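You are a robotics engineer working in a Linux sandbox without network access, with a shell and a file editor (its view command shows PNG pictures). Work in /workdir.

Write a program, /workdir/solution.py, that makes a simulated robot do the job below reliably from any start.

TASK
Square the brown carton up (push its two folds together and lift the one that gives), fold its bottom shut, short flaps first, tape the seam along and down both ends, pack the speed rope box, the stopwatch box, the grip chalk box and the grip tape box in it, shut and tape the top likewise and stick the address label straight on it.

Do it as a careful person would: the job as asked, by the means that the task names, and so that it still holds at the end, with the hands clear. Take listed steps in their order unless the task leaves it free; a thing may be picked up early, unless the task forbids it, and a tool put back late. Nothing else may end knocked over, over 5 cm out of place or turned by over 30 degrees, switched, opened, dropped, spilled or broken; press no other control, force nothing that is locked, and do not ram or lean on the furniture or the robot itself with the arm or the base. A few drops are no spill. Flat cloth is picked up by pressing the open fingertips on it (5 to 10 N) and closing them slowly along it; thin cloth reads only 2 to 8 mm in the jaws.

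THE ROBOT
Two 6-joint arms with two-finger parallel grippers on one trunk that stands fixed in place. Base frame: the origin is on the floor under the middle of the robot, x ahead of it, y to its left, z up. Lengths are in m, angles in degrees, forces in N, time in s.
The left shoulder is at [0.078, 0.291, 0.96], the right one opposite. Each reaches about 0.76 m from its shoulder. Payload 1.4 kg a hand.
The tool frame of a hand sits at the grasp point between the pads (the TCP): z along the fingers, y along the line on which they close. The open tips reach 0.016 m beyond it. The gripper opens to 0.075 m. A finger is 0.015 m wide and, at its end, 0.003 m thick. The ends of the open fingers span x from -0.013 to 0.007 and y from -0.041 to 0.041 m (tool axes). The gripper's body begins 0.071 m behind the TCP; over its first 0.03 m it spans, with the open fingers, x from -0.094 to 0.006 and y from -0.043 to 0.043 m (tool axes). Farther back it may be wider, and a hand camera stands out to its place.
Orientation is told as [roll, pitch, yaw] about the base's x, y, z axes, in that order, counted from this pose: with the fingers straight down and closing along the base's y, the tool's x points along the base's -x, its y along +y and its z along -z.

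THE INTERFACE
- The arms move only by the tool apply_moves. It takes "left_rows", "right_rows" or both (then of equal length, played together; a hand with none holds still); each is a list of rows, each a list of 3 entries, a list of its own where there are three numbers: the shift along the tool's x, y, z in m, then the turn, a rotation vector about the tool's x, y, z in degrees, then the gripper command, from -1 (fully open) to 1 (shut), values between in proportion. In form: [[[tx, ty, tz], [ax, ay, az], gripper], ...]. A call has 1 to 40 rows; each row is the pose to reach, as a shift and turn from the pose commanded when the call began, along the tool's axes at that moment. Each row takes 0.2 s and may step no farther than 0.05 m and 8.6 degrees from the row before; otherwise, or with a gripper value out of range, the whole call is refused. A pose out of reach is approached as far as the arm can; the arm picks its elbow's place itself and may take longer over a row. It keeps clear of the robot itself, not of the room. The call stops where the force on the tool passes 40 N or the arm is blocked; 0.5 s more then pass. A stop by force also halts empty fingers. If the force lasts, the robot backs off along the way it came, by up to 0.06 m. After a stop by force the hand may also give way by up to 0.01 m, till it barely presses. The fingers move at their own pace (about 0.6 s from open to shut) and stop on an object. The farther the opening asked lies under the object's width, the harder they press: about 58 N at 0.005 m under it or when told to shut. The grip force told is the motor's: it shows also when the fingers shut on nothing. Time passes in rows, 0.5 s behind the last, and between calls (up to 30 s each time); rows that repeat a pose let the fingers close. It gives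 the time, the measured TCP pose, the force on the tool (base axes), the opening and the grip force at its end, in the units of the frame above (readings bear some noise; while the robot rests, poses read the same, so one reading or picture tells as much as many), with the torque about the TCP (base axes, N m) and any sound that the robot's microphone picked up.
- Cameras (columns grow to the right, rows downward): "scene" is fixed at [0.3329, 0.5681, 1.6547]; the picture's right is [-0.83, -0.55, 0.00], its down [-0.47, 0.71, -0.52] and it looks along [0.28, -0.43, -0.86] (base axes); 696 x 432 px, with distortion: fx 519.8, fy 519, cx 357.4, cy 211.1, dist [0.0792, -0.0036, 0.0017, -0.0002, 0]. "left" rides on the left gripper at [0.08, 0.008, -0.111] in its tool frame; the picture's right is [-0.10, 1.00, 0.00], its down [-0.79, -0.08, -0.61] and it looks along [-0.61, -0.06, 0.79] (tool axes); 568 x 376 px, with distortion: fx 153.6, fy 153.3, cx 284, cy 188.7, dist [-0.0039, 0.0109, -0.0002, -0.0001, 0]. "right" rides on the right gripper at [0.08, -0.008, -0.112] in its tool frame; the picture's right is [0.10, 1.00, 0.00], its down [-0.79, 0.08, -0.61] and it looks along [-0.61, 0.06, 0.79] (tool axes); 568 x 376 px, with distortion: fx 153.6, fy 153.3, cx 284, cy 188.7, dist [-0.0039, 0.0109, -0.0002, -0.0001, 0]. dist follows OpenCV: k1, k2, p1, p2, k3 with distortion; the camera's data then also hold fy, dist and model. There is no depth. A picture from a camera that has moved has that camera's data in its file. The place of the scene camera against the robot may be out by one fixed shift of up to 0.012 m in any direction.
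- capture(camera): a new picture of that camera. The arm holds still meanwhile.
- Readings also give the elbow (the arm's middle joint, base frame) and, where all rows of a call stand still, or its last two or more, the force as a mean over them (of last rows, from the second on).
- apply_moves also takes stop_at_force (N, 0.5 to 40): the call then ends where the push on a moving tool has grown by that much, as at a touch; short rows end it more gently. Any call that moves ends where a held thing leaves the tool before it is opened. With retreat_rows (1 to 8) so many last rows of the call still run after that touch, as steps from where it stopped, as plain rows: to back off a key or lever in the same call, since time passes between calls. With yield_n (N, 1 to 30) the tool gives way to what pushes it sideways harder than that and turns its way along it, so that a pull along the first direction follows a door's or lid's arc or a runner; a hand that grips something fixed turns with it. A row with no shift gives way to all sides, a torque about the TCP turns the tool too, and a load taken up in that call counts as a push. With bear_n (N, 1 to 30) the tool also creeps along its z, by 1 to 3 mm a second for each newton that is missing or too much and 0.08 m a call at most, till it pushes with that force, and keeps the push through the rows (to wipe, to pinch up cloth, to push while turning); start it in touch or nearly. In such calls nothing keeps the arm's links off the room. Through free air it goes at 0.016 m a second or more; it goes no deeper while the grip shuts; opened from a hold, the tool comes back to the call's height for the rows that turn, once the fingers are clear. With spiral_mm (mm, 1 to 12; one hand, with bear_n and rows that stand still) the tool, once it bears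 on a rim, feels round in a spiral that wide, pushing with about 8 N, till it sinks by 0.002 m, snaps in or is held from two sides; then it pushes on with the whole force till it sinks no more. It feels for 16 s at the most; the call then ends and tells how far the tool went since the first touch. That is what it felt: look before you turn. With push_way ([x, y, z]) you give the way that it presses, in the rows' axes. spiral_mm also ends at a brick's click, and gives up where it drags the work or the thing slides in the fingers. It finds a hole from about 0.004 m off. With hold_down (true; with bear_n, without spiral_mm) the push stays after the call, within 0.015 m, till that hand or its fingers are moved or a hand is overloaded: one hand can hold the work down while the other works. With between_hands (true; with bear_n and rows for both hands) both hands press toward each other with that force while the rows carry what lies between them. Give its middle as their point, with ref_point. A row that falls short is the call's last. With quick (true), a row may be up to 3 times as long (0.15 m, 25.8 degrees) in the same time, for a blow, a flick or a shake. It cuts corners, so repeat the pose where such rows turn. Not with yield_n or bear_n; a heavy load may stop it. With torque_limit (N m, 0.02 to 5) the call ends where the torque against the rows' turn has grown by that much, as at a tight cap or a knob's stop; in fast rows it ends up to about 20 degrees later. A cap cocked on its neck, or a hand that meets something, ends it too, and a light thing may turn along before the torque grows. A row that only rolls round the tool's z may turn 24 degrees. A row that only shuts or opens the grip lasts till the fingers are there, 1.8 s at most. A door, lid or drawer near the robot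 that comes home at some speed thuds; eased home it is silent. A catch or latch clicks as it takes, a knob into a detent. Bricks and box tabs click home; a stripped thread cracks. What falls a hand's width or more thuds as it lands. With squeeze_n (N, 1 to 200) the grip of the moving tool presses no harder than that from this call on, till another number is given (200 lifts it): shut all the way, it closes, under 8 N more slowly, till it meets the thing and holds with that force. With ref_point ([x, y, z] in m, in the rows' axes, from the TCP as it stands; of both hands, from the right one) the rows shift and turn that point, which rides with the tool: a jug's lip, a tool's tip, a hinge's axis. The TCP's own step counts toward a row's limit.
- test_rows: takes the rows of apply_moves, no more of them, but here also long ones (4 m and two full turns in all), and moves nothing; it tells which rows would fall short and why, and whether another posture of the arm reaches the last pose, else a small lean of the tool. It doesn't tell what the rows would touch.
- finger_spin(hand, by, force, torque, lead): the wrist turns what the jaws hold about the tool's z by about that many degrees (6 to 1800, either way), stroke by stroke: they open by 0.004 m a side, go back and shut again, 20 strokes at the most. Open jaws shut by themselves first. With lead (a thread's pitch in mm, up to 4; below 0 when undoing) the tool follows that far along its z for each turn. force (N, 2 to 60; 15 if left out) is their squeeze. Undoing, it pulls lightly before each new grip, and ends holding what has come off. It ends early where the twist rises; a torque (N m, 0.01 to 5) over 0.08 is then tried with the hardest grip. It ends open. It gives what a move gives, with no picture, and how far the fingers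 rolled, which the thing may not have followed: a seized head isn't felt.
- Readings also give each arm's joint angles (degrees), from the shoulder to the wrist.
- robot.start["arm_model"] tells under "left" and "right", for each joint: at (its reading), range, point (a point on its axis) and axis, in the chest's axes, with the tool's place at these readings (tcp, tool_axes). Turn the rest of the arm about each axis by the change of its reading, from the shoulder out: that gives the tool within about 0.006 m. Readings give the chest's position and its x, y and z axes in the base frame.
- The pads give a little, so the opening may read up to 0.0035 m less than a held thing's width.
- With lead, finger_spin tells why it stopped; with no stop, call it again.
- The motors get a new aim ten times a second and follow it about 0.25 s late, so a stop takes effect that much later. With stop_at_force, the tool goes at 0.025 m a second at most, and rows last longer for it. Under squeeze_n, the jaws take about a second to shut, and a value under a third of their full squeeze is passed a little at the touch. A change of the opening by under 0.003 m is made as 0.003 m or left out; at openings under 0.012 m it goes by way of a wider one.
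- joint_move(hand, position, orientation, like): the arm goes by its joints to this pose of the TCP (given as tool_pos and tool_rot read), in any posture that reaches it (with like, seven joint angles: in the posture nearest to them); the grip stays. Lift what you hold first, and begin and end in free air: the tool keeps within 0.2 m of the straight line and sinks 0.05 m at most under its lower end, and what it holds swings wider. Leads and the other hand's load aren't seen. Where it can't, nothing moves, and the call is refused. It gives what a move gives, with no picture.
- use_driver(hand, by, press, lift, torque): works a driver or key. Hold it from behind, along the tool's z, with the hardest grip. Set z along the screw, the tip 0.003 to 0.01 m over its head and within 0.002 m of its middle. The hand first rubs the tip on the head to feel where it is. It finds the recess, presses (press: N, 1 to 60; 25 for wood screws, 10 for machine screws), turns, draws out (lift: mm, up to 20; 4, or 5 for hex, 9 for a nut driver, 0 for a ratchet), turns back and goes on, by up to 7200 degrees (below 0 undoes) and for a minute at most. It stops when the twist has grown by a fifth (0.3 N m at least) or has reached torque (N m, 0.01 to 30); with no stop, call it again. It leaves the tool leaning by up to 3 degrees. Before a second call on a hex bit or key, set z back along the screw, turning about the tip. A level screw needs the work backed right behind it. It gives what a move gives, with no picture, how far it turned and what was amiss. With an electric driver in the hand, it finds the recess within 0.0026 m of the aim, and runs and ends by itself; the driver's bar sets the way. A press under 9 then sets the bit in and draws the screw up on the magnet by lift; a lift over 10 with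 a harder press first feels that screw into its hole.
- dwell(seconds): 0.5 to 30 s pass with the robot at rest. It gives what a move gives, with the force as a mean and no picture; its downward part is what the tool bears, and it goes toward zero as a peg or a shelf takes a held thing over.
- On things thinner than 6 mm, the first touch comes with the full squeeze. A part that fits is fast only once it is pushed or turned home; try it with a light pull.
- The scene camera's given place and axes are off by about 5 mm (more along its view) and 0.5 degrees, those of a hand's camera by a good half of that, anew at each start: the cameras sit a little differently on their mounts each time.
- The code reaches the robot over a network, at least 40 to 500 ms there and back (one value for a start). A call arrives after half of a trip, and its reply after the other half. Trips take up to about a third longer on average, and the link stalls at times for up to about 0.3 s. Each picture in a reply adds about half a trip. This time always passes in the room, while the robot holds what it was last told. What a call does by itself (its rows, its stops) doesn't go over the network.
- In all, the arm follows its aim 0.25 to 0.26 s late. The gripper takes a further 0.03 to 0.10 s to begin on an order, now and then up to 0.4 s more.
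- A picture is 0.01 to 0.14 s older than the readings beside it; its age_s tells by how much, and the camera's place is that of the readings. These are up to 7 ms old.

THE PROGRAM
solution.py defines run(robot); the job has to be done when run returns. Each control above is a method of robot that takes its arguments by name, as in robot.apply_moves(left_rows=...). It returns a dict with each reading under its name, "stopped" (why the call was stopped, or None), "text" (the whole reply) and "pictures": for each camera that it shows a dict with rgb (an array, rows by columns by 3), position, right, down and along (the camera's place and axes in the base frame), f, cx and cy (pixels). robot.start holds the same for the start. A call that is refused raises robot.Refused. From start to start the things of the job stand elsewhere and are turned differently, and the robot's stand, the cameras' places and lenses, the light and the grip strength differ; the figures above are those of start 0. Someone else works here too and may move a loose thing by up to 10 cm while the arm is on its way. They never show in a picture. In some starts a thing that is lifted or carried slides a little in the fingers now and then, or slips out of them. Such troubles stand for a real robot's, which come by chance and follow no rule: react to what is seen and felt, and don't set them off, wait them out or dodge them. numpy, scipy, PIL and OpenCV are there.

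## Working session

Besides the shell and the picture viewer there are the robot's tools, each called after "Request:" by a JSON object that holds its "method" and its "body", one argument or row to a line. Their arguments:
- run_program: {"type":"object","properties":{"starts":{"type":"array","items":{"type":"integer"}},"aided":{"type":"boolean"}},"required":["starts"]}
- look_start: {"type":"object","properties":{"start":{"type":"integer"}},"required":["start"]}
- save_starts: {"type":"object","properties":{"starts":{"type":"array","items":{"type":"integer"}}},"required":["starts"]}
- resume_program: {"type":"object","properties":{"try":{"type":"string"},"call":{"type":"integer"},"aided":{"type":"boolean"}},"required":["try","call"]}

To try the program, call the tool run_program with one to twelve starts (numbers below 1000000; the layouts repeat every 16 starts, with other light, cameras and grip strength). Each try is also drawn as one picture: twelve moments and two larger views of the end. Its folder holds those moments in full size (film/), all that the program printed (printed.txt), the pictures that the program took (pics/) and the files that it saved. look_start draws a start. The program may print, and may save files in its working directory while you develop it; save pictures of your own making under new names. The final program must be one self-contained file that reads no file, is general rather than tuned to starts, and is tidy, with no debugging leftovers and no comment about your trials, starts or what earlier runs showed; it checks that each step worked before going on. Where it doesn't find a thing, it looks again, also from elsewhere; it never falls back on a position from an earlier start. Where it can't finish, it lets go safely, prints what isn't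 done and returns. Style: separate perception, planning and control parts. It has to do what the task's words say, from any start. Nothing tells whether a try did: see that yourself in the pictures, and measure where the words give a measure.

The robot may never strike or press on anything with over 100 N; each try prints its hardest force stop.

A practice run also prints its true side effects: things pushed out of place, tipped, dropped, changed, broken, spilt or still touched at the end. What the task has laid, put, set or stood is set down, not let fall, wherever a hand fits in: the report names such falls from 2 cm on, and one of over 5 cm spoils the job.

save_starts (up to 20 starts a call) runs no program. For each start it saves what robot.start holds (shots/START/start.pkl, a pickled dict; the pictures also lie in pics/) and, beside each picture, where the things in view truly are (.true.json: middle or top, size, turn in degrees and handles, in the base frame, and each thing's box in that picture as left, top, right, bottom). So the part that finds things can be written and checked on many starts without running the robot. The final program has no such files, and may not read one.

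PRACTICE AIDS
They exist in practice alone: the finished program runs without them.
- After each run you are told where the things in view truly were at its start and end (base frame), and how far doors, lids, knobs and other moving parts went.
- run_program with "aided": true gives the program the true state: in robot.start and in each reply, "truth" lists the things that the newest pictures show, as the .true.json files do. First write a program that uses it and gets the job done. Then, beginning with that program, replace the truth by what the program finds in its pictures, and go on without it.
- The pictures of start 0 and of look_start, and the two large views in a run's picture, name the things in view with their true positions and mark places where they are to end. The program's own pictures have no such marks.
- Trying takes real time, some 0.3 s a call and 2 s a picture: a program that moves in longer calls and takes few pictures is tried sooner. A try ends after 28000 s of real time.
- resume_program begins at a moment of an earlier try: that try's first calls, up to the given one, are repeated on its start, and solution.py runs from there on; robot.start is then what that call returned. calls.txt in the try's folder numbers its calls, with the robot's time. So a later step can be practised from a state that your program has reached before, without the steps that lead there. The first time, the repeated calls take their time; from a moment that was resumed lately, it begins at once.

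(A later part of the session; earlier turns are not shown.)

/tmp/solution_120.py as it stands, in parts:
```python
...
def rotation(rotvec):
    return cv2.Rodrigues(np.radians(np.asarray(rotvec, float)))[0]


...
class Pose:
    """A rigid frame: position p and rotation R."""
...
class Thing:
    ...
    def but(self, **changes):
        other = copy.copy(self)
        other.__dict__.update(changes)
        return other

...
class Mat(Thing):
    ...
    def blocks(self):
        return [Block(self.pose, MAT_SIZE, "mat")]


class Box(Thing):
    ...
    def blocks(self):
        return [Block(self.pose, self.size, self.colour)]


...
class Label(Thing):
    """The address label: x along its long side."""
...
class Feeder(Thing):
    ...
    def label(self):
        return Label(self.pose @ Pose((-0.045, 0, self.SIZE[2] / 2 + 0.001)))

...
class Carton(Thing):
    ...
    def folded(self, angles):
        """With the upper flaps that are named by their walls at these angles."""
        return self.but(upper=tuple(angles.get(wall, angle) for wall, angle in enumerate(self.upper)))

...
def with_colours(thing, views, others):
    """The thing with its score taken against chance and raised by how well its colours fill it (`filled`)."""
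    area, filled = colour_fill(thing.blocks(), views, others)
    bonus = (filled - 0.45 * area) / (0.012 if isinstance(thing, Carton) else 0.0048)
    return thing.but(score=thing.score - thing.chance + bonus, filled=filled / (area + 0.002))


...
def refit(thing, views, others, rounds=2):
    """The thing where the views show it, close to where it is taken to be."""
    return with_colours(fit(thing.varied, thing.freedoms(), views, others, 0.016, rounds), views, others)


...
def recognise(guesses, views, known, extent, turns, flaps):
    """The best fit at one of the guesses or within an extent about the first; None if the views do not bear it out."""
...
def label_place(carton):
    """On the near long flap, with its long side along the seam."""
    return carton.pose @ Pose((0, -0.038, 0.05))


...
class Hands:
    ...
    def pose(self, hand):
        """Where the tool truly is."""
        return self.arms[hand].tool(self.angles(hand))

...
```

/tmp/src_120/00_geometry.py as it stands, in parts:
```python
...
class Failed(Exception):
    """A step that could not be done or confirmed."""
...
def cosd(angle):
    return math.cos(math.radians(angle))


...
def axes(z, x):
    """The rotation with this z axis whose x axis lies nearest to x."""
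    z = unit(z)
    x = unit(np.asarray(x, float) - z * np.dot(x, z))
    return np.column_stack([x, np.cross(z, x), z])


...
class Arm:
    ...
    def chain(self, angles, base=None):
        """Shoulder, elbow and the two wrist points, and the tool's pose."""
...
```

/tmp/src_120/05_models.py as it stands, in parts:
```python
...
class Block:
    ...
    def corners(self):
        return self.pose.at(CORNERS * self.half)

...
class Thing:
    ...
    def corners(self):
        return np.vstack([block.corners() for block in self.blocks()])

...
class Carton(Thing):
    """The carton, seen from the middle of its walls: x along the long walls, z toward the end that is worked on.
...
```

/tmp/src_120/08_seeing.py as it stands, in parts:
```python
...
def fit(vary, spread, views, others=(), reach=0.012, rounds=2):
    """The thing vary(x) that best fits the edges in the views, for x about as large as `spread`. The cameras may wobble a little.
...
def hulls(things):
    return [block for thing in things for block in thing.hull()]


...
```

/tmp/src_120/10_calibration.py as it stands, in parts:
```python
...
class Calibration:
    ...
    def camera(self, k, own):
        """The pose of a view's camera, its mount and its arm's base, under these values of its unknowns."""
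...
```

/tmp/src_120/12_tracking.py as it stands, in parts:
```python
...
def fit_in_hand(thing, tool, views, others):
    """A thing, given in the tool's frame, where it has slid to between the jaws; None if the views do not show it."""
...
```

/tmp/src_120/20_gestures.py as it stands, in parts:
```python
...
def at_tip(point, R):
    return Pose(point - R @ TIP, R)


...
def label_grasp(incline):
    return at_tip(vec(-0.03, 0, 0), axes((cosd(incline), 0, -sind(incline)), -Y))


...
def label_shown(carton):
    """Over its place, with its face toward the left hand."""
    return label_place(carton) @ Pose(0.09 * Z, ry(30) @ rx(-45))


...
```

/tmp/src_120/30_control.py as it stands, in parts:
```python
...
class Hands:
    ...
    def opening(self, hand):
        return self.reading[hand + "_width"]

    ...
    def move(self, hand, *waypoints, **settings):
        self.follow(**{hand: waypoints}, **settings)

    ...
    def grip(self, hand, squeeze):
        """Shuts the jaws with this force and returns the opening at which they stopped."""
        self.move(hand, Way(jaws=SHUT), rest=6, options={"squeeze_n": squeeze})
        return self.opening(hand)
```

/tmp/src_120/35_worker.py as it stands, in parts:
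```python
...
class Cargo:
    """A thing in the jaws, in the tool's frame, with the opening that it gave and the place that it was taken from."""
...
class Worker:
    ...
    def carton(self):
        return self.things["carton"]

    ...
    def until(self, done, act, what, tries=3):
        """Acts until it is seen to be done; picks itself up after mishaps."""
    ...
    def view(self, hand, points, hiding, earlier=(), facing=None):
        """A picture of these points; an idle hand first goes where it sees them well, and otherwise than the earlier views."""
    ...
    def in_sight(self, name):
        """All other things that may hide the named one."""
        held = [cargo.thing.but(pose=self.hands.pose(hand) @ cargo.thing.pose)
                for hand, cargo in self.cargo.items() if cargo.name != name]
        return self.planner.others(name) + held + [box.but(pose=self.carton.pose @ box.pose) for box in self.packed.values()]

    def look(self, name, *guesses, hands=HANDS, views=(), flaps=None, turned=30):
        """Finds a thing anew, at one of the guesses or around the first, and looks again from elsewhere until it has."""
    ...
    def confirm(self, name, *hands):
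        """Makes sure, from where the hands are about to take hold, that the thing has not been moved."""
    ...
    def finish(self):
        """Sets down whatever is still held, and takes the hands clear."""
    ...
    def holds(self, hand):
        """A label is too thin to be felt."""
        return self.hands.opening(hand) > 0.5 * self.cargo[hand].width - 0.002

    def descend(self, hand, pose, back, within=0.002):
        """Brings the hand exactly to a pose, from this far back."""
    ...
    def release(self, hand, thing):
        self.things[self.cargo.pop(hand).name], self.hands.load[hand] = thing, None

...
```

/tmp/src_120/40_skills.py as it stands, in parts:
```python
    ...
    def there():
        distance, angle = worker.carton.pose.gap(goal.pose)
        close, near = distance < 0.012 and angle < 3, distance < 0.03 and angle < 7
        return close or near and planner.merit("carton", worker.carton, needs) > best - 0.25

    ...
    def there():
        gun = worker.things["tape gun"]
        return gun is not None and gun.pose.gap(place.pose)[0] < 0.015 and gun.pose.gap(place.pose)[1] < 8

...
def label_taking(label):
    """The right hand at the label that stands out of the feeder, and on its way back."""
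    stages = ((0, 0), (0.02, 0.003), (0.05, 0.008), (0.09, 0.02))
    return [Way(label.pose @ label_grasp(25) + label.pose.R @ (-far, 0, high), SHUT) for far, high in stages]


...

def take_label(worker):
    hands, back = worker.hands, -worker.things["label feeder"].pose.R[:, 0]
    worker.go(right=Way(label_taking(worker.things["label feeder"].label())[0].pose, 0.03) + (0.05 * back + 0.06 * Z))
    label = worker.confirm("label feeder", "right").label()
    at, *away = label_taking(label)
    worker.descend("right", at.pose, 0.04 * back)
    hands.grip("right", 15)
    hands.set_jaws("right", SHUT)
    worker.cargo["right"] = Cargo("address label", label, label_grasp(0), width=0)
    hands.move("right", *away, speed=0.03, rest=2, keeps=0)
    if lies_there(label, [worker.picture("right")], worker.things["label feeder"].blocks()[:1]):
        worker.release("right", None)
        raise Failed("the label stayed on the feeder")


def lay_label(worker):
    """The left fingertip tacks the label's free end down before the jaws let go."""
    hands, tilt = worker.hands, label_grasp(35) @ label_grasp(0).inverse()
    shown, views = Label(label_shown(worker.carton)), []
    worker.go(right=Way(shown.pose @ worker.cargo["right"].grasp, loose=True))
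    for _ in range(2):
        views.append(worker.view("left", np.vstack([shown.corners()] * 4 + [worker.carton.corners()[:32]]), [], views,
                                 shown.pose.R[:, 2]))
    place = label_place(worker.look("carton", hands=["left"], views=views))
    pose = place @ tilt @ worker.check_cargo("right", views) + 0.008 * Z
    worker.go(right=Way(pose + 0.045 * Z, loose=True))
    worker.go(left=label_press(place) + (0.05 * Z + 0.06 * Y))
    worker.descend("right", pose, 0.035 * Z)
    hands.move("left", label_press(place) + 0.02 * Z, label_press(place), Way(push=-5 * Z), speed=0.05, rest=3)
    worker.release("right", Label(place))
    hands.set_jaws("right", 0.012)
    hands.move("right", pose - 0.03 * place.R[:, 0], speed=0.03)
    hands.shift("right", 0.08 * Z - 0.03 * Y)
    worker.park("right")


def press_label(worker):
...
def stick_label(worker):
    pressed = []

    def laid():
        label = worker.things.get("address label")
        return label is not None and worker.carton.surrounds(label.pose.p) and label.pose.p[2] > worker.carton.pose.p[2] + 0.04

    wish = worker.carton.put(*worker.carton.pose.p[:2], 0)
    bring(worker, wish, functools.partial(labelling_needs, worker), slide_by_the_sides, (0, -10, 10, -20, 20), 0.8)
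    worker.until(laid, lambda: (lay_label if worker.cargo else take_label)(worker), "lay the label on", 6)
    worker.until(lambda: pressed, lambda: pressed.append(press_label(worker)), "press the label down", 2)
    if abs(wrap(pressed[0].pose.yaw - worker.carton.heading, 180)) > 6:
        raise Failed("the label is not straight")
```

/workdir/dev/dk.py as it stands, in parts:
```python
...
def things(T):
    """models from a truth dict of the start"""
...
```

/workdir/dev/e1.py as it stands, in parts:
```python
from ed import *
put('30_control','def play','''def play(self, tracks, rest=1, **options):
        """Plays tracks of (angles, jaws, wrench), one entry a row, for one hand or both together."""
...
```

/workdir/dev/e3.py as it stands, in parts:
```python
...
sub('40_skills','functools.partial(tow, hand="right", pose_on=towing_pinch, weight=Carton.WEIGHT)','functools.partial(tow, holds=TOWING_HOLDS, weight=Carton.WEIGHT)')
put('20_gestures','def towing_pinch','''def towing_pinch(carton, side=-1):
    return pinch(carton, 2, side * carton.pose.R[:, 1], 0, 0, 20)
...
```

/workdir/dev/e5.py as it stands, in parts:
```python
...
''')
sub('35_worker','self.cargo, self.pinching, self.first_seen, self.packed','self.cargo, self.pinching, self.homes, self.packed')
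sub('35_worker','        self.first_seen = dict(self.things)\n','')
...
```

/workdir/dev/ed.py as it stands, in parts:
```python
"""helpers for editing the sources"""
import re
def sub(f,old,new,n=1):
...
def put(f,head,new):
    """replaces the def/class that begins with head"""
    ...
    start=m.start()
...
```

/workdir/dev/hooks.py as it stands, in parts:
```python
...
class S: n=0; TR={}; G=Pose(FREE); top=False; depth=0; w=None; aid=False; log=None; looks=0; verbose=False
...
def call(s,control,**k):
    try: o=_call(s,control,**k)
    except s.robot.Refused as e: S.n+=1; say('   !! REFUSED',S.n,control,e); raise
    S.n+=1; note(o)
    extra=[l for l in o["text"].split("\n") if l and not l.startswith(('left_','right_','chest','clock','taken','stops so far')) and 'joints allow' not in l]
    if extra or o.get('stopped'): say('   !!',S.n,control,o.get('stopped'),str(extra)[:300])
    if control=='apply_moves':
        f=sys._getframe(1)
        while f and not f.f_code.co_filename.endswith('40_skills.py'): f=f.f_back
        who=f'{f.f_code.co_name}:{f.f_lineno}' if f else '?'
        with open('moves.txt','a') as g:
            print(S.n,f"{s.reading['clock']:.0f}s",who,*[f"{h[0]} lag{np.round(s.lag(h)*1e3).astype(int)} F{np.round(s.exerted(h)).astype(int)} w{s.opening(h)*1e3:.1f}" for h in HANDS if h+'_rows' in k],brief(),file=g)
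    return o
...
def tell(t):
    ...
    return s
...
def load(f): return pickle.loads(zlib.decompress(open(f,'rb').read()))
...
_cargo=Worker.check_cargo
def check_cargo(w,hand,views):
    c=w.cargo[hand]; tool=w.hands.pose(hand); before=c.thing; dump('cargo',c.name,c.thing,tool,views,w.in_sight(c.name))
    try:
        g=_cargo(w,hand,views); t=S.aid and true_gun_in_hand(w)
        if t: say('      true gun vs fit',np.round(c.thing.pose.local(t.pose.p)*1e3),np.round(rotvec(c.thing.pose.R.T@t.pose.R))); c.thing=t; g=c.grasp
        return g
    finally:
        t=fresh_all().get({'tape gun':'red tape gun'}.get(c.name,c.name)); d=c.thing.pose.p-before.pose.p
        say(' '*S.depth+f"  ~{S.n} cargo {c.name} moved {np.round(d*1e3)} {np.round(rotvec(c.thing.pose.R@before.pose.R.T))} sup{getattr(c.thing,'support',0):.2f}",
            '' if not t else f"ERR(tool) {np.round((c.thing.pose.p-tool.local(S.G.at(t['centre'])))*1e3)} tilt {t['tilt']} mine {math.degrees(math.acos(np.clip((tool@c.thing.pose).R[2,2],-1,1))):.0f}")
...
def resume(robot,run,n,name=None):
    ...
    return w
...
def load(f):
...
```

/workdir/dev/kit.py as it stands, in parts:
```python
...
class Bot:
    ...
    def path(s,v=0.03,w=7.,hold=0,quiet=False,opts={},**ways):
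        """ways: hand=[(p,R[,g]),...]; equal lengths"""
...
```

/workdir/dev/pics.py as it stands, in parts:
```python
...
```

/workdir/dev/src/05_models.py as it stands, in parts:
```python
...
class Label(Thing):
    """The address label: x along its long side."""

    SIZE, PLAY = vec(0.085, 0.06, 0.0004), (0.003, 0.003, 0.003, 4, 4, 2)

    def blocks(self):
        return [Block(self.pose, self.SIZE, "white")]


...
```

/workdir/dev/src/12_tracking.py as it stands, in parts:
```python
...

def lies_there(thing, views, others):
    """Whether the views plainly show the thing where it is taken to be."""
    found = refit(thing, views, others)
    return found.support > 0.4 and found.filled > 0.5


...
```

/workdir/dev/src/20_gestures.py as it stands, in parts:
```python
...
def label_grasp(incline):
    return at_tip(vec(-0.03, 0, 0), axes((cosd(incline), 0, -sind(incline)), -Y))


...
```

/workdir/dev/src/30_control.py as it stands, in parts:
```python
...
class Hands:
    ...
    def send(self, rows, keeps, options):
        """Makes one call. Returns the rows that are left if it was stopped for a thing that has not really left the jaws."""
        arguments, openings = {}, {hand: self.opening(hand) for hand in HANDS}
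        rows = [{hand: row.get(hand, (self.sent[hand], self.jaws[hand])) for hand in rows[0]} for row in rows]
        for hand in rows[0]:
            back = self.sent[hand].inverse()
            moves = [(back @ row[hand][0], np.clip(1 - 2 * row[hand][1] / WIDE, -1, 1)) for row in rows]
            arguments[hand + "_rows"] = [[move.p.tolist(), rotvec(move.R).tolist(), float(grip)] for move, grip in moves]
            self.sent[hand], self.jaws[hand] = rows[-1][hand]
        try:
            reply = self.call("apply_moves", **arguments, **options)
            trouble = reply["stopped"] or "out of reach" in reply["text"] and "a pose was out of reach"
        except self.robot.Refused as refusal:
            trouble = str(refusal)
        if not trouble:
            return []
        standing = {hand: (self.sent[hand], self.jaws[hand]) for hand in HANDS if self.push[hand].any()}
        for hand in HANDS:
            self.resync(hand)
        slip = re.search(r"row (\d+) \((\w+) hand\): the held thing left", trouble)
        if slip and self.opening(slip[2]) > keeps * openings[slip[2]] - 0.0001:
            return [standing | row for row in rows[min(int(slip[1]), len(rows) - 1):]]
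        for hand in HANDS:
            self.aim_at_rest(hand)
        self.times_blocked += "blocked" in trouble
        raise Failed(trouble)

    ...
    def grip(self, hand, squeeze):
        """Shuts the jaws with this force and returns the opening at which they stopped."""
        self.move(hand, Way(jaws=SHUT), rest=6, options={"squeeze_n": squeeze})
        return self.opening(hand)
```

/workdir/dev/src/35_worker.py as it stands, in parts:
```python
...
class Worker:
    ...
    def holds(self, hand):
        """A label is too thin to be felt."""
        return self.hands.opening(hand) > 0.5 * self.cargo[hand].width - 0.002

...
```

```bash
cd /workdir/dev; export OMP_NUM_THREADS=1 OPENBLAS_NUM_THREADS=1; cp /tmp/solution_120.py /workdir/solution.py; cat > lb.py <<'E'
"""label checks on dumps: true and false cases"""
from hooks import *
import glob,sys
def fmt(f): return 'None' if f is None else f's{f.support:.2f} f{f.filled:.2f} sc{f.score:.0f}'
for d in sorted(glob.glob('/workdir/runs/11[126]_*/'))[int(sys.argv[1])::2]:
    fs=sorted(glob.glob(d+'looks/*.pkl'))[-9:]; L=[(f,load(f)[0]) for f in fs]; out=[]
    ids=[a for f,a in L if f.endswith('id.pkl')]
    lab=[a for a in ids if a[0]=='address label']; car=[a for f,a in L if f.endswith('cargo.pkl') and a[0]=='address label']
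    if not lab or not car: continue
    name,guesses,views,known,*rest=lab[-1]
    out.append('ON '+fmt(sol.recognise(guesses,views,known,*rest)))
    for a in [a for a in ids if a[0]=='carton'][-3:-1]:
        g=[Label(label_place(a[1][0].folded({}).but(pose=Pose(a[1][0].pose.p,a[1][0].pose.R))))]
        out.append('off '+fmt(sol.recognise(g,a[2],[k for k in a[3]]+[a[1][0]],0.12,30,{})))
    name,thing,tool,views,known=car[-1]
    def inhand(th):
        def slid(x,y,z,*t): return Pose((x,y,z),rotation(t))@th.pose
        return with_colours(fit(lambda *x: th.but(pose=tool@slid(*x),sliding=x),th.PLAY,views,hulls(known),0.016),views,hulls(known))
    f=inhand(thing); out.append('HAND '+fmt(f)+str(np.round(np.array(f.sliding)[[0,2,4]]*(1e3,1e3,1))))
    out.append('no '+fmt(inhand(thing.but(pose=Pose((0,0,0.1))@thing.pose))))
    a=[a for a in ids if a[0]=='label feeder'][-1]; fe=sol.recognise(a[1],a[2],*a[3:]); out.append('FEED '+fmt(refit(fe.label(),a[2],fe.blocks()[:1])))
    print(d.split('/')[-2][4:],' | '.join(out),flush=True)
E
(python lb.py 0 > /tmp/l0.txt 2>&1 &) ; python lb.py 1 > /tmp/l1.txt 2>&1; sleep 5; cat /tmp/l0.txt /tmp/l1.txt; grep -n "def colour_fill" -A26 src/08_seeing.py; grep -n '"white"' src/*.py
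```

```text
start38 ON s0.83 f0.95 sc34 | off None | off s0.37 f0.38 sc-1 | HAND s0.40 f0.95 sc7[-0.  1. -1.] | no s0.09 f0.26 sc-13 | FEED s0.44 f0.92 sc6
start41 ON s0.74 f0.96 sc32 | off None | off s0.41 f0.37 sc-0 | HAND s0.49 f0.95 sc11[-1.  0. -1.] | no s0.05 f0.03 sc-18 | FEED s0.33 f0.92 sc2
start44 ON s0.77 f0.96 sc32 | off None | off None | HAND s0.54 f0.91 sc8[-2.  2. -3.] | no s0.07 f0.15 sc-9 | FEED s0.64 f0.93 sc11
start46 ON s0.68 f0.89 sc30 | off s0.37 f0.36 sc-1 | off None | HAND s0.57 f0.86 sc9[-2.  1. -2.] | no s0.04 f0.00 sc-16 | FEED s0.38 f0.90 sc4
start52 ON s0.55 f0.62 sc11 | off None | off None | HAND s0.63 f0.90 sc9[-2.  1. -3.] | no s0.06 f0.00 sc-10 | FEED s0.33 f0.91 sc2
start55 ON s0.74 f0.93 sc21 | off None | off s0.34 f0.38 sc-4 | HAND s0.51 f0.95 sc11[-0.  2. -2.] | no s0.07 f0.17 sc-17 | FEED s0.41 f0.94 sc6
start59 ON s0.67 f0.95 sc30 | off s0.39 f0.63 sc0 | off s0.33 f0.38 sc-3 | HAND s0.63 f0.89 sc8[-2.  1. -2.] | no s0.04 f0.00 sc-14 | FEED s0.34 f0.92 sc3
start80 ON s0.71 f0.95 sc30 | off s0.31 f0.67 sc-1 | off None | HAND s0.45 f0.87 sc3[-1.  1. -3.] | no s0.05 f0.06 sc-11 | FEED s0.35 f0.91 sc4
start83 ON s0.53 f0.96 sc20 | off None | off None | HAND s0.45 f0.91 sc6[ 0.  1. -0.] | no s0.04 f0.15 sc-12 | FEED s0.35 f0.93 sc4
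start88 ON s0.68 f0.94 sc26 | off None | HAND s0.49 f0.97 sc15[-2.  3.  0.] | no s0.12 f0.44 sc-16 | FEED s0.29 f0.92 sc1
start90 ON s0.74 f0.96 sc28 | off None | off None | HAND s0.58 f0.96 sc15[-1.  3. -3.] | no s0.06 f0.05 sc-19 | FEED s0.57 f0.91 sc10
start94 ON s0.75 f0.88 sc32 | off None | off None | HAND s0.51 f0.90 sc8[-2.  1. -2.] | no s0.03 f0.03 sc-12 | FEED s0.32 f0.94 sc3
start40 ON s0.71 f0.95 sc29 | off s0.32 f0.78 sc-0 | off None | HAND s0.50 f0.97 sc14[-2.  1. -1.] | no s0.06 f0.34 sc-21 | FEED s0.30 f0.93 sc3
start48 ON s0.70 f0.97 sc30 | off None | off None | HAND s0.51 f0.92 sc7[-2.  1. -2.] | no s0.05 f0.02 sc-13 | FEED s0.28 f0.91 sc1
start50 ON s0.65 f0.95 sc24 | off None | off s0.35 f0.36 sc-4 | HAND s0.63 f0.91 sc10[-1.  2. -1.] | no s0.06 f0.01 sc-10 | FEED s0.42 f0.90 sc6
start53 ON s0.76 f0.97 sc33 | off None | off None | HAND s0.64 f0.95 sc15[ 0.  3. -1.] | no s0.08 f0.14 sc-17 | FEED s0.32 f0.93 sc2
start58 ON s0.71 f0.94 sc25 | off None | off None | HAND s0.65 f0.95 sc18[-1.  4. -1.] | no s0.06 f0.09 sc-20 | FEED s0.69 f0.92 sc12
start63 ON s0.62 f0.97 sc28 | off None | off None | HAND s0.51 f0.95 sc9[-1.  1. -1.] | no s0.06 f0.01 sc-13 | FEED s0.38 f0.91 sc4
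start81 ON s0.70 f0.97 sc28 | off None | HAND s0.31 f0.94 sc3[ 0.  1. -1.] | no s0.08 f0.11 sc-9 | FEED s0.31 f0.91 sc2
start85 ON s0.75 f0.95 sc25 | off None | off None | HAND s0.58 f0.95 sc12[ 1.  4. -0.] | no s0.05 f0.08 sc-22 | FEED s0.28 f0.91 sc0
start93 ON s0.72 f0.95 sc25 | off s0.37 f0.84 sc1 | off s0.27 f0.92 sc3 | HAND s0.61 f0.97 sc23[ 1.  3. -0.] | no s0.08 f0.36 sc-15 | FEED s0.27 f0.94 sc1
252:def colour_fill(blocks, views, others):
253-    """The solid angle that these blocks cover in the views, and how much of it has their colours."""
254-    area = filled = 0
255-    for view in views:
256-        rays, corners = view.coarse_rays(), np.vstack([block.corners() for block in blocks]) - view.pose.p
257-        middle = unit(corners.mean(0))
258-        widest = (corners @ middle / np.linalg.norm(corners, axis=1)).min()
259-        near = rays @ middle > (widest - 0.01 if widest > 0 else -1)
260-        hits = Blocks(blocks + others).hits(view.pose.p, rays[near])
261-        first, depth = hits.argmin(0), hits.min(0)
262-        unhidden = depth < view.coarse(view.clear_to)[near]
263-        sizes = (view.STEP / view.K[0, 0]) ** 2 * (rays[near] @ view.pose.R[:, 2]) ** 3 * unhidden
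264-        for material in {block.material for block in blocks}:
265-            shown = sizes * np.isin(first, [k for k, block in enumerate(blocks) if block.material == material])
266-            area, filled = area + shown.sum(), filled + shown @ view.likeness(material, view.coarse_pixels())[near]
267-    return area, filled
268-
269-
270-def fit(vary, spread, views, others=(), reach=0.012, rounds=2):
271-    """The thing vary(x) that best fits the edges in the views, for x about as large as `spread`. The cameras may wobble a little.
272-
273-    It carries `support` (the share of its edges that were found), its `score`, and the score that `chance` would give."""
274-    count, spread, rng = len(spread), np.asarray(spread, float), np.random.default_rng(0)
275-    x = np.zeros(count + 3 * len(views))
276-    for turn in range(rounds):
277-        blocks = vary(*x[:count] * spread).blocks()
278-        edges = [Edges(view, blocks, list(others), reach / (1 + turn)) for view in views]
src/05_models.py:195:        return [Block(self.pose, self.SIZE, "white")]
src/08_seeing.py:12:           "white": (0, 400, (-1, 0.2), (0.12, 9)), "dark": (0, 400, (-1, 0.3), (-9, -0.55)),
src/08_seeing.py:117:            band = 0.9 * pale if self.into_carton else 0.5 * self.hued("white")
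```

```bash
cd /workdir/runs/120_start125; python - <<'E'
L=[l.split() for l in open('calls.txt')]
print([ (l[0],l[1]) for l in L if l[3]=='joint_move'][::2])
print([l[0] for l in L if l[3]=='capture' and 600<int(l[0])<960])
E
ls film
```

```text
[('291', '723.5'), ('707', '1762.2'), ('718', '1785.5'), ('860', '2163.9')]
['606', '610', '617', '619', '629', '632', '643', '645', '658', '661', '672', '674', '693', '696', '715', '716', '732', '733', '747', '748', '756', '757', '759', '762', '764', '766', '774', '775', '777', '780', '788', '789', '805', '807', '810', '822', '831', '832', '840', '841', '851', '854', '866', '868', '890', '891', '906', '907', '922', '923', '930', '933', '941', '942', '957', '958']
00_0s.png
01_85s.png
02_152s.png
03_248s.png
04_393s.png
05_610s.png
06_938s.png
07_1160s.png
08_1430s.png
09_1772s.png
10_2186s.png
11_2574s.png
```

```bash
cd /workdir/dev; export OMP_NUM_THREADS=1 OPENBLAS_NUM_THREADS=1; grep -n "lies_there" src/*.py *.py | cut -c1-120; grep -n "SUPPORT" src/*.py | cut -c1-140; grep -c " w-" /workdir/runs/116_start8*/moves.txt; cat > /tmp/e2.py <<'E'
from ed import *
put('12_tracking','def lies_there','')
sub('05_models','SIZE, PLAY = vec(0.085, 0.06, 0.0004), (0.003, 0.003, 0.003, 4, 4, 2)','SIZE, PLAY, SUPPORT = vec(0.085, 0.06, 0.0004), (0.003, 0.003, 0.003, 4, 4, 2), 0.52')
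sub('20_gestures','return at_tip(vec(-0.03, 0, 0), axes((cosd(incline)','return at_tip(vec(-0.024, 0, 0), axes((cosd(incline)')
sub('30_control','self.move(hand, Way(jaws=SHUT), rest=6, options={"squeeze_n": squeeze})','self.move(hand, Way(jaws=SHUT), rest=6, keeps=0, options={"squeeze_n": squeeze})')
sub('30_control','self.opening(slip[2]) > keeps * openings[slip[2]] - 0.0001','max(0, self.opening(slip[2])) > keeps * openings[slip[2]] - 0.0005')
put('35_worker','def check_cargo','''
    def sees_cargo(self, hand, views):
        """Whether the views show the thing in the jaws; takes over how it lies there."""
        cargo = self.cargo[hand]
        found = fit_in_hand(cargo.thing, self.hands.pose(hand), views, hulls(self.in_sight(cargo.name)))
        cargo.thing = found or cargo.thing
        return found is not None

    def check_cargo(self, hand, views):
        """Returns the grasp as it now is."""
        if not self.holds(hand):
            raise Failed(f"the {self.cargo[hand].name} has slipped out of the fingers")
        self.sees_cargo(hand, views)
        return self.cargo[hand].grasp
''')
put('40_skills','def take_label','''
def take_label(worker, deeper):
    hands, back = worker.hands, -worker.things["label feeder"].pose.R[:, 0]
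    worker.go(right=Way(label_taking(worker.things["label feeder"].label())[0].pose, 0.03) + (0.05 * back + 0.06 * Z))
    label = worker.confirm("label feeder", "right").label()
    at, *away = label_taking(label)
    worker.descend("right", at.pose - deeper * back, 0.045 * back)
    hands.grip("right", 15)
    worker.cargo["right"] = Cargo("address label", label, label_grasp(0), width=0)
    hands.move("right", *away, speed=0.03, rest=2, keeps=0)


def show_label(worker):
    """The label is too thin to be felt, so it is held up to the other hand's camera. Returns two views that show it."""
    shown, views = Label(label_shown(worker.carton)), []
    worker.go(right=Way(shown.pose @ worker.cargo["right"].grasp, loose=True))
    for k in range(4):
        views.append(worker.view("left", np.vstack([shown.corners()] * 4 + [worker.carton.corners()[:32]]), [], views,
                                 shown.pose.R[:, 2]))
        if k and worker.sees_cargo("right", views[-2:]):
            return views[-2:]
    worker.release("right", None)
    raise Failed("the label is not in the fingers")
''')
sub('40_skills','''    shown, views = Label(label_shown(worker.carton)), []
    worker.go(right=Way(shown.pose @ worker.cargo["right"].grasp, loose=True))
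    for _ in range(2):
        views.append(worker.view("left", np.vstack([shown.corners()] * 4 + [worker.carton.corners()[:32]]), [], views,
                                 shown.pose.R[:, 2]))
    place = label_place(worker.look("carton", hands=["left"], views=views))
    pose = place @ tilt @ worker.check_cargo("right", views) + 0.008 * Z
''','''    place = label_place(worker.look("carton", hands=["left"], views=show_label(worker)))
    pose = place @ tilt @ worker.cargo["right"].grasp + 0.008 * Z
''')
sub('40_skills','pose - 0.03 * place.R[:, 0], speed=0.03','pose - 0.036 * place.R[:, 0], speed=0.03')
sub('40_skills','''    pressed = []

    def laid():''','''    pressed, depths = [], itertools.chain((0, 0.003), itertools.repeat(0.006))

    def act():
        lay_label(worker) if worker.cargo else take_label(worker, next(depths))

    def laid():''')
sub('40_skills','worker.until(laid, lambda: (lay_label if worker.cargo else take_label)(worker), "lay the label on", 6)','worker.until(laid, act, "lay the label on", 9)')
sub('35_worker','''        """A label is too thin to be felt."""
''','')
E
PYTHONPATH=. python /tmp/e2.py; python wrap.py
cat > /workdir/solution.py <<'E'
import sys; sys.path.insert(0,'/workdir/dev')
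from hooks import *
def run(robot):
    w=resume(robot,'121_start121',38); S.top=True
    sol.label_place=lambda c: Pose((0.43,-0.1,0.735)); sol.bring=lambda *a: None
    sol.Carton.surrounds=lambda c,p: True
    real=sol.take_label; n=[0]
    def take(w,deeper):
        n[0]+=1; real(w,-0.025 if n[0]==1 else 0)
    sol.take_label=take
    w.until(lambda: w.things.get('address label'),lambda: sol.lay_label(w) if w.cargo else sol.take_label(w,0),'lay',6)
    f=sol.press_label(w); print(tell(f),f.support); w.finish()
E
python pics.py 120_start125 693 780 4
```

```text
src/12_tracking.py:75:def lies_there(thing, views, others):
src/40_skills.py:985:    if lies_there(label, [worker.picture("right")], worker.things["label feeder"].blocks()[:1]):
src/05_models.py:78:    SUPPORT = 0.3  # the share of its edges that pictures must show for it to count as found
src/05_models.py:124:    SUPPORT = 0.2
src/05_models.py:174:    HEIGHT, SUPPORT = TABLE + 0.029, 0.2
src/05_models.py:201:    SIZE, SUPPORT = vec(0.107, 0.117, 0.073), 0.15
src/08_seeing.py:352:        if max(fits, key=by_score).support > 1.3 * thing.SUPPORT:
src/08_seeing.py:355:    return best if best.support > thing.SUPPORT else None
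src/12_tracking.py:63:    return best if best.support > best.SUPPORT * (1.4 if len(views) == 1 else 0.9) and best.filled > 0.3 else None
/workdir/runs/116_start80/moves.txt:0
/workdir/runs/116_start81/moves.txt:0
/workdir/runs/116_start83/moves.txt:0
/workdir/runs/116_start85/moves.txt:0
/workdir/runs/116_start88/moves.txt:0
/workdir/runs/116_start89/moves.txt:0
[693, 696, 715, 716, 732, 733, 747, 748, 756, 757, 759, 762, 764, 766, 774, 775, 777, 780]
```

Request:
{"method": "resume_program", "body": {
  "try": "121_start121",
  "call": 38,
  "aided": true
}}

```text
start 121: the program ran to its end; ended at 228 s after 65 calls; force stops 0; side effects: none; picture: runs/122_start121/film.png
truly, at the start (base frame, m): brown carton middle [0.385, 0.005, 0.724], turned -90.0 degrees; speed rope box middle [0.447, 0.346, 0.738], turned 101.0 degrees; brown carton inside top [0.343, 0.005, 0.8], turned -90.0 degrees; stopwatch box middle [0.315, 0.2, 0.734], turned 3.0 degrees; grip chalk box middle [0.476, 0.181, 0.738], turned 15.0 degrees; grip tape box middle [0.598, 0.126, 0.737], turned -85.0 degrees; address label middle [0.586, -0.26, 0.795], turned -90.0 degrees; red tape gun middle [0.414, -0.426, 0.749], turned 10.0 degrees; brown carton right bottom flap middle [0.303, -0.17, 0.726], turned to -0.0 degrees (shut 90.0, open 0.0); game ball middle [0.305, -0.715, 0.733], turned 90.0 degrees; brown carton right wall middle [0.385, -0.17, 0.726], turned to 2.0 degrees (shut 90.0, open 0.0); brown carton back bottom flap middle [0.299, -0.145, 0.733], turned to 0.0 degrees (shut 90.0, open 0.0); brown carton back wall middle [0.385, -0.145, 0.733], turned to 178.0 degrees (shut 90.0, open 0.0); rod grip middle [0.395, -0.742, 0.73], turned -32.0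 degrees; brown carton back top flap middle [0.471, -0.145, 0.733], turned to 0.0 degrees (shut 90.0, open 0.0); bearing clip middle [0.305, -0.779, 0.729], turned -90.0 degrees
truly, at the end (base frame, m): speed rope box middle [0.447, 0.346, 0.738], turned 101.0 degrees; stopwatch box middle [0.315, 0.2, 0.734], turned 3.0 degrees; grip chalk box middle [0.476, 0.181, 0.738], turned 15.0 degrees; grip tape box middle [0.598, 0.126, 0.737], turned -85.0 degrees; address label middle [0.432, -0.102, 0.735], turned -91.0 degrees; red tape gun middle [0.414, -0.426, 0.749], turned 10.0 degrees; brown carton right wall middle [0.385, -0.169, 0.726], turned to 2.0 degrees (shut 90.0, open 0.0); label feeder middle [0.626, -0.26, 0.757], turned -90.0 degrees; brown carton right top flap middle [0.467, -0.169, 0.726], turned to -0.0 degrees (shut 90.0, open 0.0); brown carton back wall middle [0.385, -0.143, 0.733], turned to 178.0 degrees (shut 90.0, open 0.0); brown carton back top flap middle [0.471, -0.144, 0.733], turned to 0.4 degrees (shut 90.0, open 0.0); brown carton back bottom flap middle [0.299, -0.143, 0.733], turned to 0.0 degrees (shut 90.0, open 0.0); game ball middle [0.305, -0.715, 0.733], turned 90.0 degrees
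truly, parts that move: brown carton right bottom flap turns from 90 (shut) to 0 (open) degrees: -0 at the start, -0 to -0 on the way, -0 at the end; brown carton right wall turns from 90 (shut) to 0 (open) degrees: 2 at the start, 2 to 2 on the way, 2 at the end; brown carton back bottom flap turns from 90 (shut) to 0 (open) degrees: 0 at the start, 0 to 0 on the way, 0 at the end; brown carton back wall turns from 90 (shut) to 0 (open) degrees: 178 at the start, 178 to 178 on the way, 178 at the end; brown carton back top flap turns from 90 (shut) to 0 (open) degrees: 0 at the start, 0 to 0.5 on the way, 0.4 at the end; brown carton left wall turns from 90 (shut) to 0 (open) degrees: 2 at the start, 2 to 2 on the way, 2 at the end; brown carton left bottom flap turns from 90 (shut) to 0 (open) degrees: 0 at the start, 0 to 0 on the way, 0 at the end; brown carton left top flap turns from 90 (shut) to 0 (open) degrees: 0 at the start, 0 to 0 on the way, 0 at the end
While trying to lay: the label is not in the fingers
(0.429,-0.100,0.735) y-1 0.882365967651428
```

```bash
cd /workdir/runs; d=$(ls -d 122*); cut -c1-150 $d/trace.txt | tail -30; cut -c1-130 $d/moves.txt | grep -E "take_la|lay_la" | tail -22
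```

```text
38 52s take_label
   ~40 label feeder 1v (0.626,-0.257,0.756) y1 sup0.25 ERR -2,-1,-0 y0.5 t0 0.1s 
47 76s lay_label
 47 76s show_label
  56 FAILED in show_label: the label is not in the fingers
 56 FAILED in lay_label: the label is not in the fingers
   PRINT While trying to lay: the label is not in the fingers
56 94s recover
   ~65 carton 2v (0.380,-0.069,0.728) y-90 zz0.0 sh3 up[1 -0 -1 1] sup0.76 ERR -2,-1,-0 y179.9 t1 sh-173 up[1 -0 -1 1] 0.9s 
65 115s take_label 0
   ~67 label feeder 1v (0.626,-0.258,0.756) y1 sup0.27 ERR -2,-2,-0 y0.3 t0 0.2s 
73 140s lay_label
 73 140s show_label
   ~79 carton 2v (0.382,-0.070,0.727) y-89 zz0.0 sh2 up[1 1 -3 1] sup0.59 ERR 1,-2,-1 y-179.4 t1 sh-174 up[1 1 -3 1] 0.6s 
91 190s press_label
   ~101 address label 2v (0.429,-0.100,0.735) y-1 sup0.88 ERR 0,-1,0 y-0.1 t0 0.2s 
101 223s finish
45 68s take_label:980 r lag[4 1 7] F[1 0 0] w30.3 | label[0.586, -0.26, 0.795] y-90.0 t0 [0.385, 0.005, 0.724] y-90 t0 btf=0 ftf=0
46 72s take_label:981 r lag[4 1 8] F[0 0 0] w0.0 | label[0.586, -0.26, 0.795] y-90.0 t0 [0.385, 0.005, 0.724] y-90 t0 btf=0 ftf=0 
47 76s take_label:983 r lag[-2 -1 -3] F[ 0  0 -1] w0.0 | label[0.586, -0.26, 0.795] y-90.0 t0 [0.385, 0.005, 0.724] y-90 t0 btf=0 
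66 124s take_label:977 r lag[-1  0 -4] F[ 1  0 -1] w30.0 | label[0.586, -0.26, 0.795] y-90.0 t0 [0.385, 0.005, 0.724] y-90 t0 btf=
68 126s take_label:980 r lag[ 0  0 -2] F[ 2  0 -1] w30.0 | label[0.586, -0.26, 0.795] y-90.0 t0 [0.385, 0.005, 0.724] y-90 t0 btf=
69 127s take_label:980 r lag[2 1 4] F[0 0 0] w30.0 | label[0.586, -0.26, 0.795] y-90.0 t0 [0.385, 0.005, 0.724] y-90 t0 btf=0 lw=2
70 129s take_label:980 r lag[0 1 1] F[-1  0  1] w30.0 | label[0.586, -0.26, 0.795] y-90.0 t0 [0.385, 0.005, 0.724] y-90 t0 btf=0 l
71 131s take_label:980 r lag[5 2 9] F[0 0 1] w30.0 | label[0.586, -0.26, 0.795] y-90.0 t0 [0.385, 0.005, 0.724] y-90 t0 btf=0 ltf=
72 135s take_label:981 r lag[-4  1 -3] F[-2  0  0] w0.4 | label[0.591, -0.259, 0.801] y-89.0 t0 [0.385, 0.005, 0.724] y-90 t0 btf=
73 140s take_label:983 r lag[-2  0 -1] F[-1  0  0] w0.4 | label[0.494, -0.261, 0.802] y-90.0 t30 [0.385, 0.005, 0.724] y-90 t0 btf
80 159s lay_label:1004 l lag[7 1 3] F[1 0 1] w75.1 | label[0.434, -0.105, 0.816] y-63.0 t56 btf=0 ftf=0 ltf=0 lw=2 rtf=-0
81 162s lay_label:1004 r lag[3 3 5] F[0 0 1] w0.4 | label[0.425, -0.104, 0.766] y-91.0 t41 btf=0 ftf=0 ltf=0 lw=2 rtf=-0
82 168s lay_label:1005 l lag[4 2 7] F[-1  2  2] w0.0 | label[0.426, -0.104, 0.766] y-91.0 t41 btf=0 ftf=0 ltf=0 lw=2 rtf=-0
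83 169s lay_label:1006 r lag[0 0 2] F[-1  0  1] w0.4 | label[0.43, -0.1, 0.761] y-91.0 t38 btf=0 ftf=0 ltf=0 lw=2 rtf=-0
84 170s lay_label:1006 r lag[1 2 3] F[-1  0  1] w0.4 | label[0.429, -0.103, 0.76] y-91.0 t36 btf=0 ftf=0 ltf=0 lw=2 rtf=-0
85 172s lay_label:1006 r lag[ 0 -1  0] F[1 0 0] w0.4 | label[0.43, -0.102, 0.761] y-91.0 t39 btf=0 ftf=-0 ltf=0 lw=2 rtf=-0
86 174s lay_label:1006 r lag[1 1 0] F[ 1  0 -1] w0.4 | label[0.436, -0.102, 0.744] y-91.0 t2 btf=0 ftf=-0 ltf=0 lw=2 rtf=-0
87 178s lay_label:1007 l lag[-1  2 -5] F[ 0  0 -5] w0.0 | label[0.436, -0.102, 0.744] y-91.0 t4 btf=0 ftf=0 ltf=0 lw=2 rtf=-0
88 181s lay_label:1009 r lag[1 0 0] F[0 0 0] w12.2 | label[0.434, -0.102, 0.741] y-91.0 t3 btf=0 ftf=0 ltf=0 lw=2 rtf=-0
89 183s lay_label:1010 r lag[1 2 3] F[0 0 0] w12.2 | label[0.433, -0.103, 0.735] y-91.0 t2 btf=0 ftf=0 ltf=0 lw=2 rtf=0
90 185s lay_label:1011 r lag[1 1 2] F[0 0 0] w12.2 | label[0.433, -0.103, 0.735] y-91.0 t2 btf=0 ftf=0 ltf=0 lw=2 rtf=0
91 190s lay_label:1012 r lag[3 1 1] F[1 0 0] w12.2 | label[0.433, -0.103, 0.735] y-91.0 t3 btf=0 ftf=0 ltf=0 lw=2 rtf=0
```

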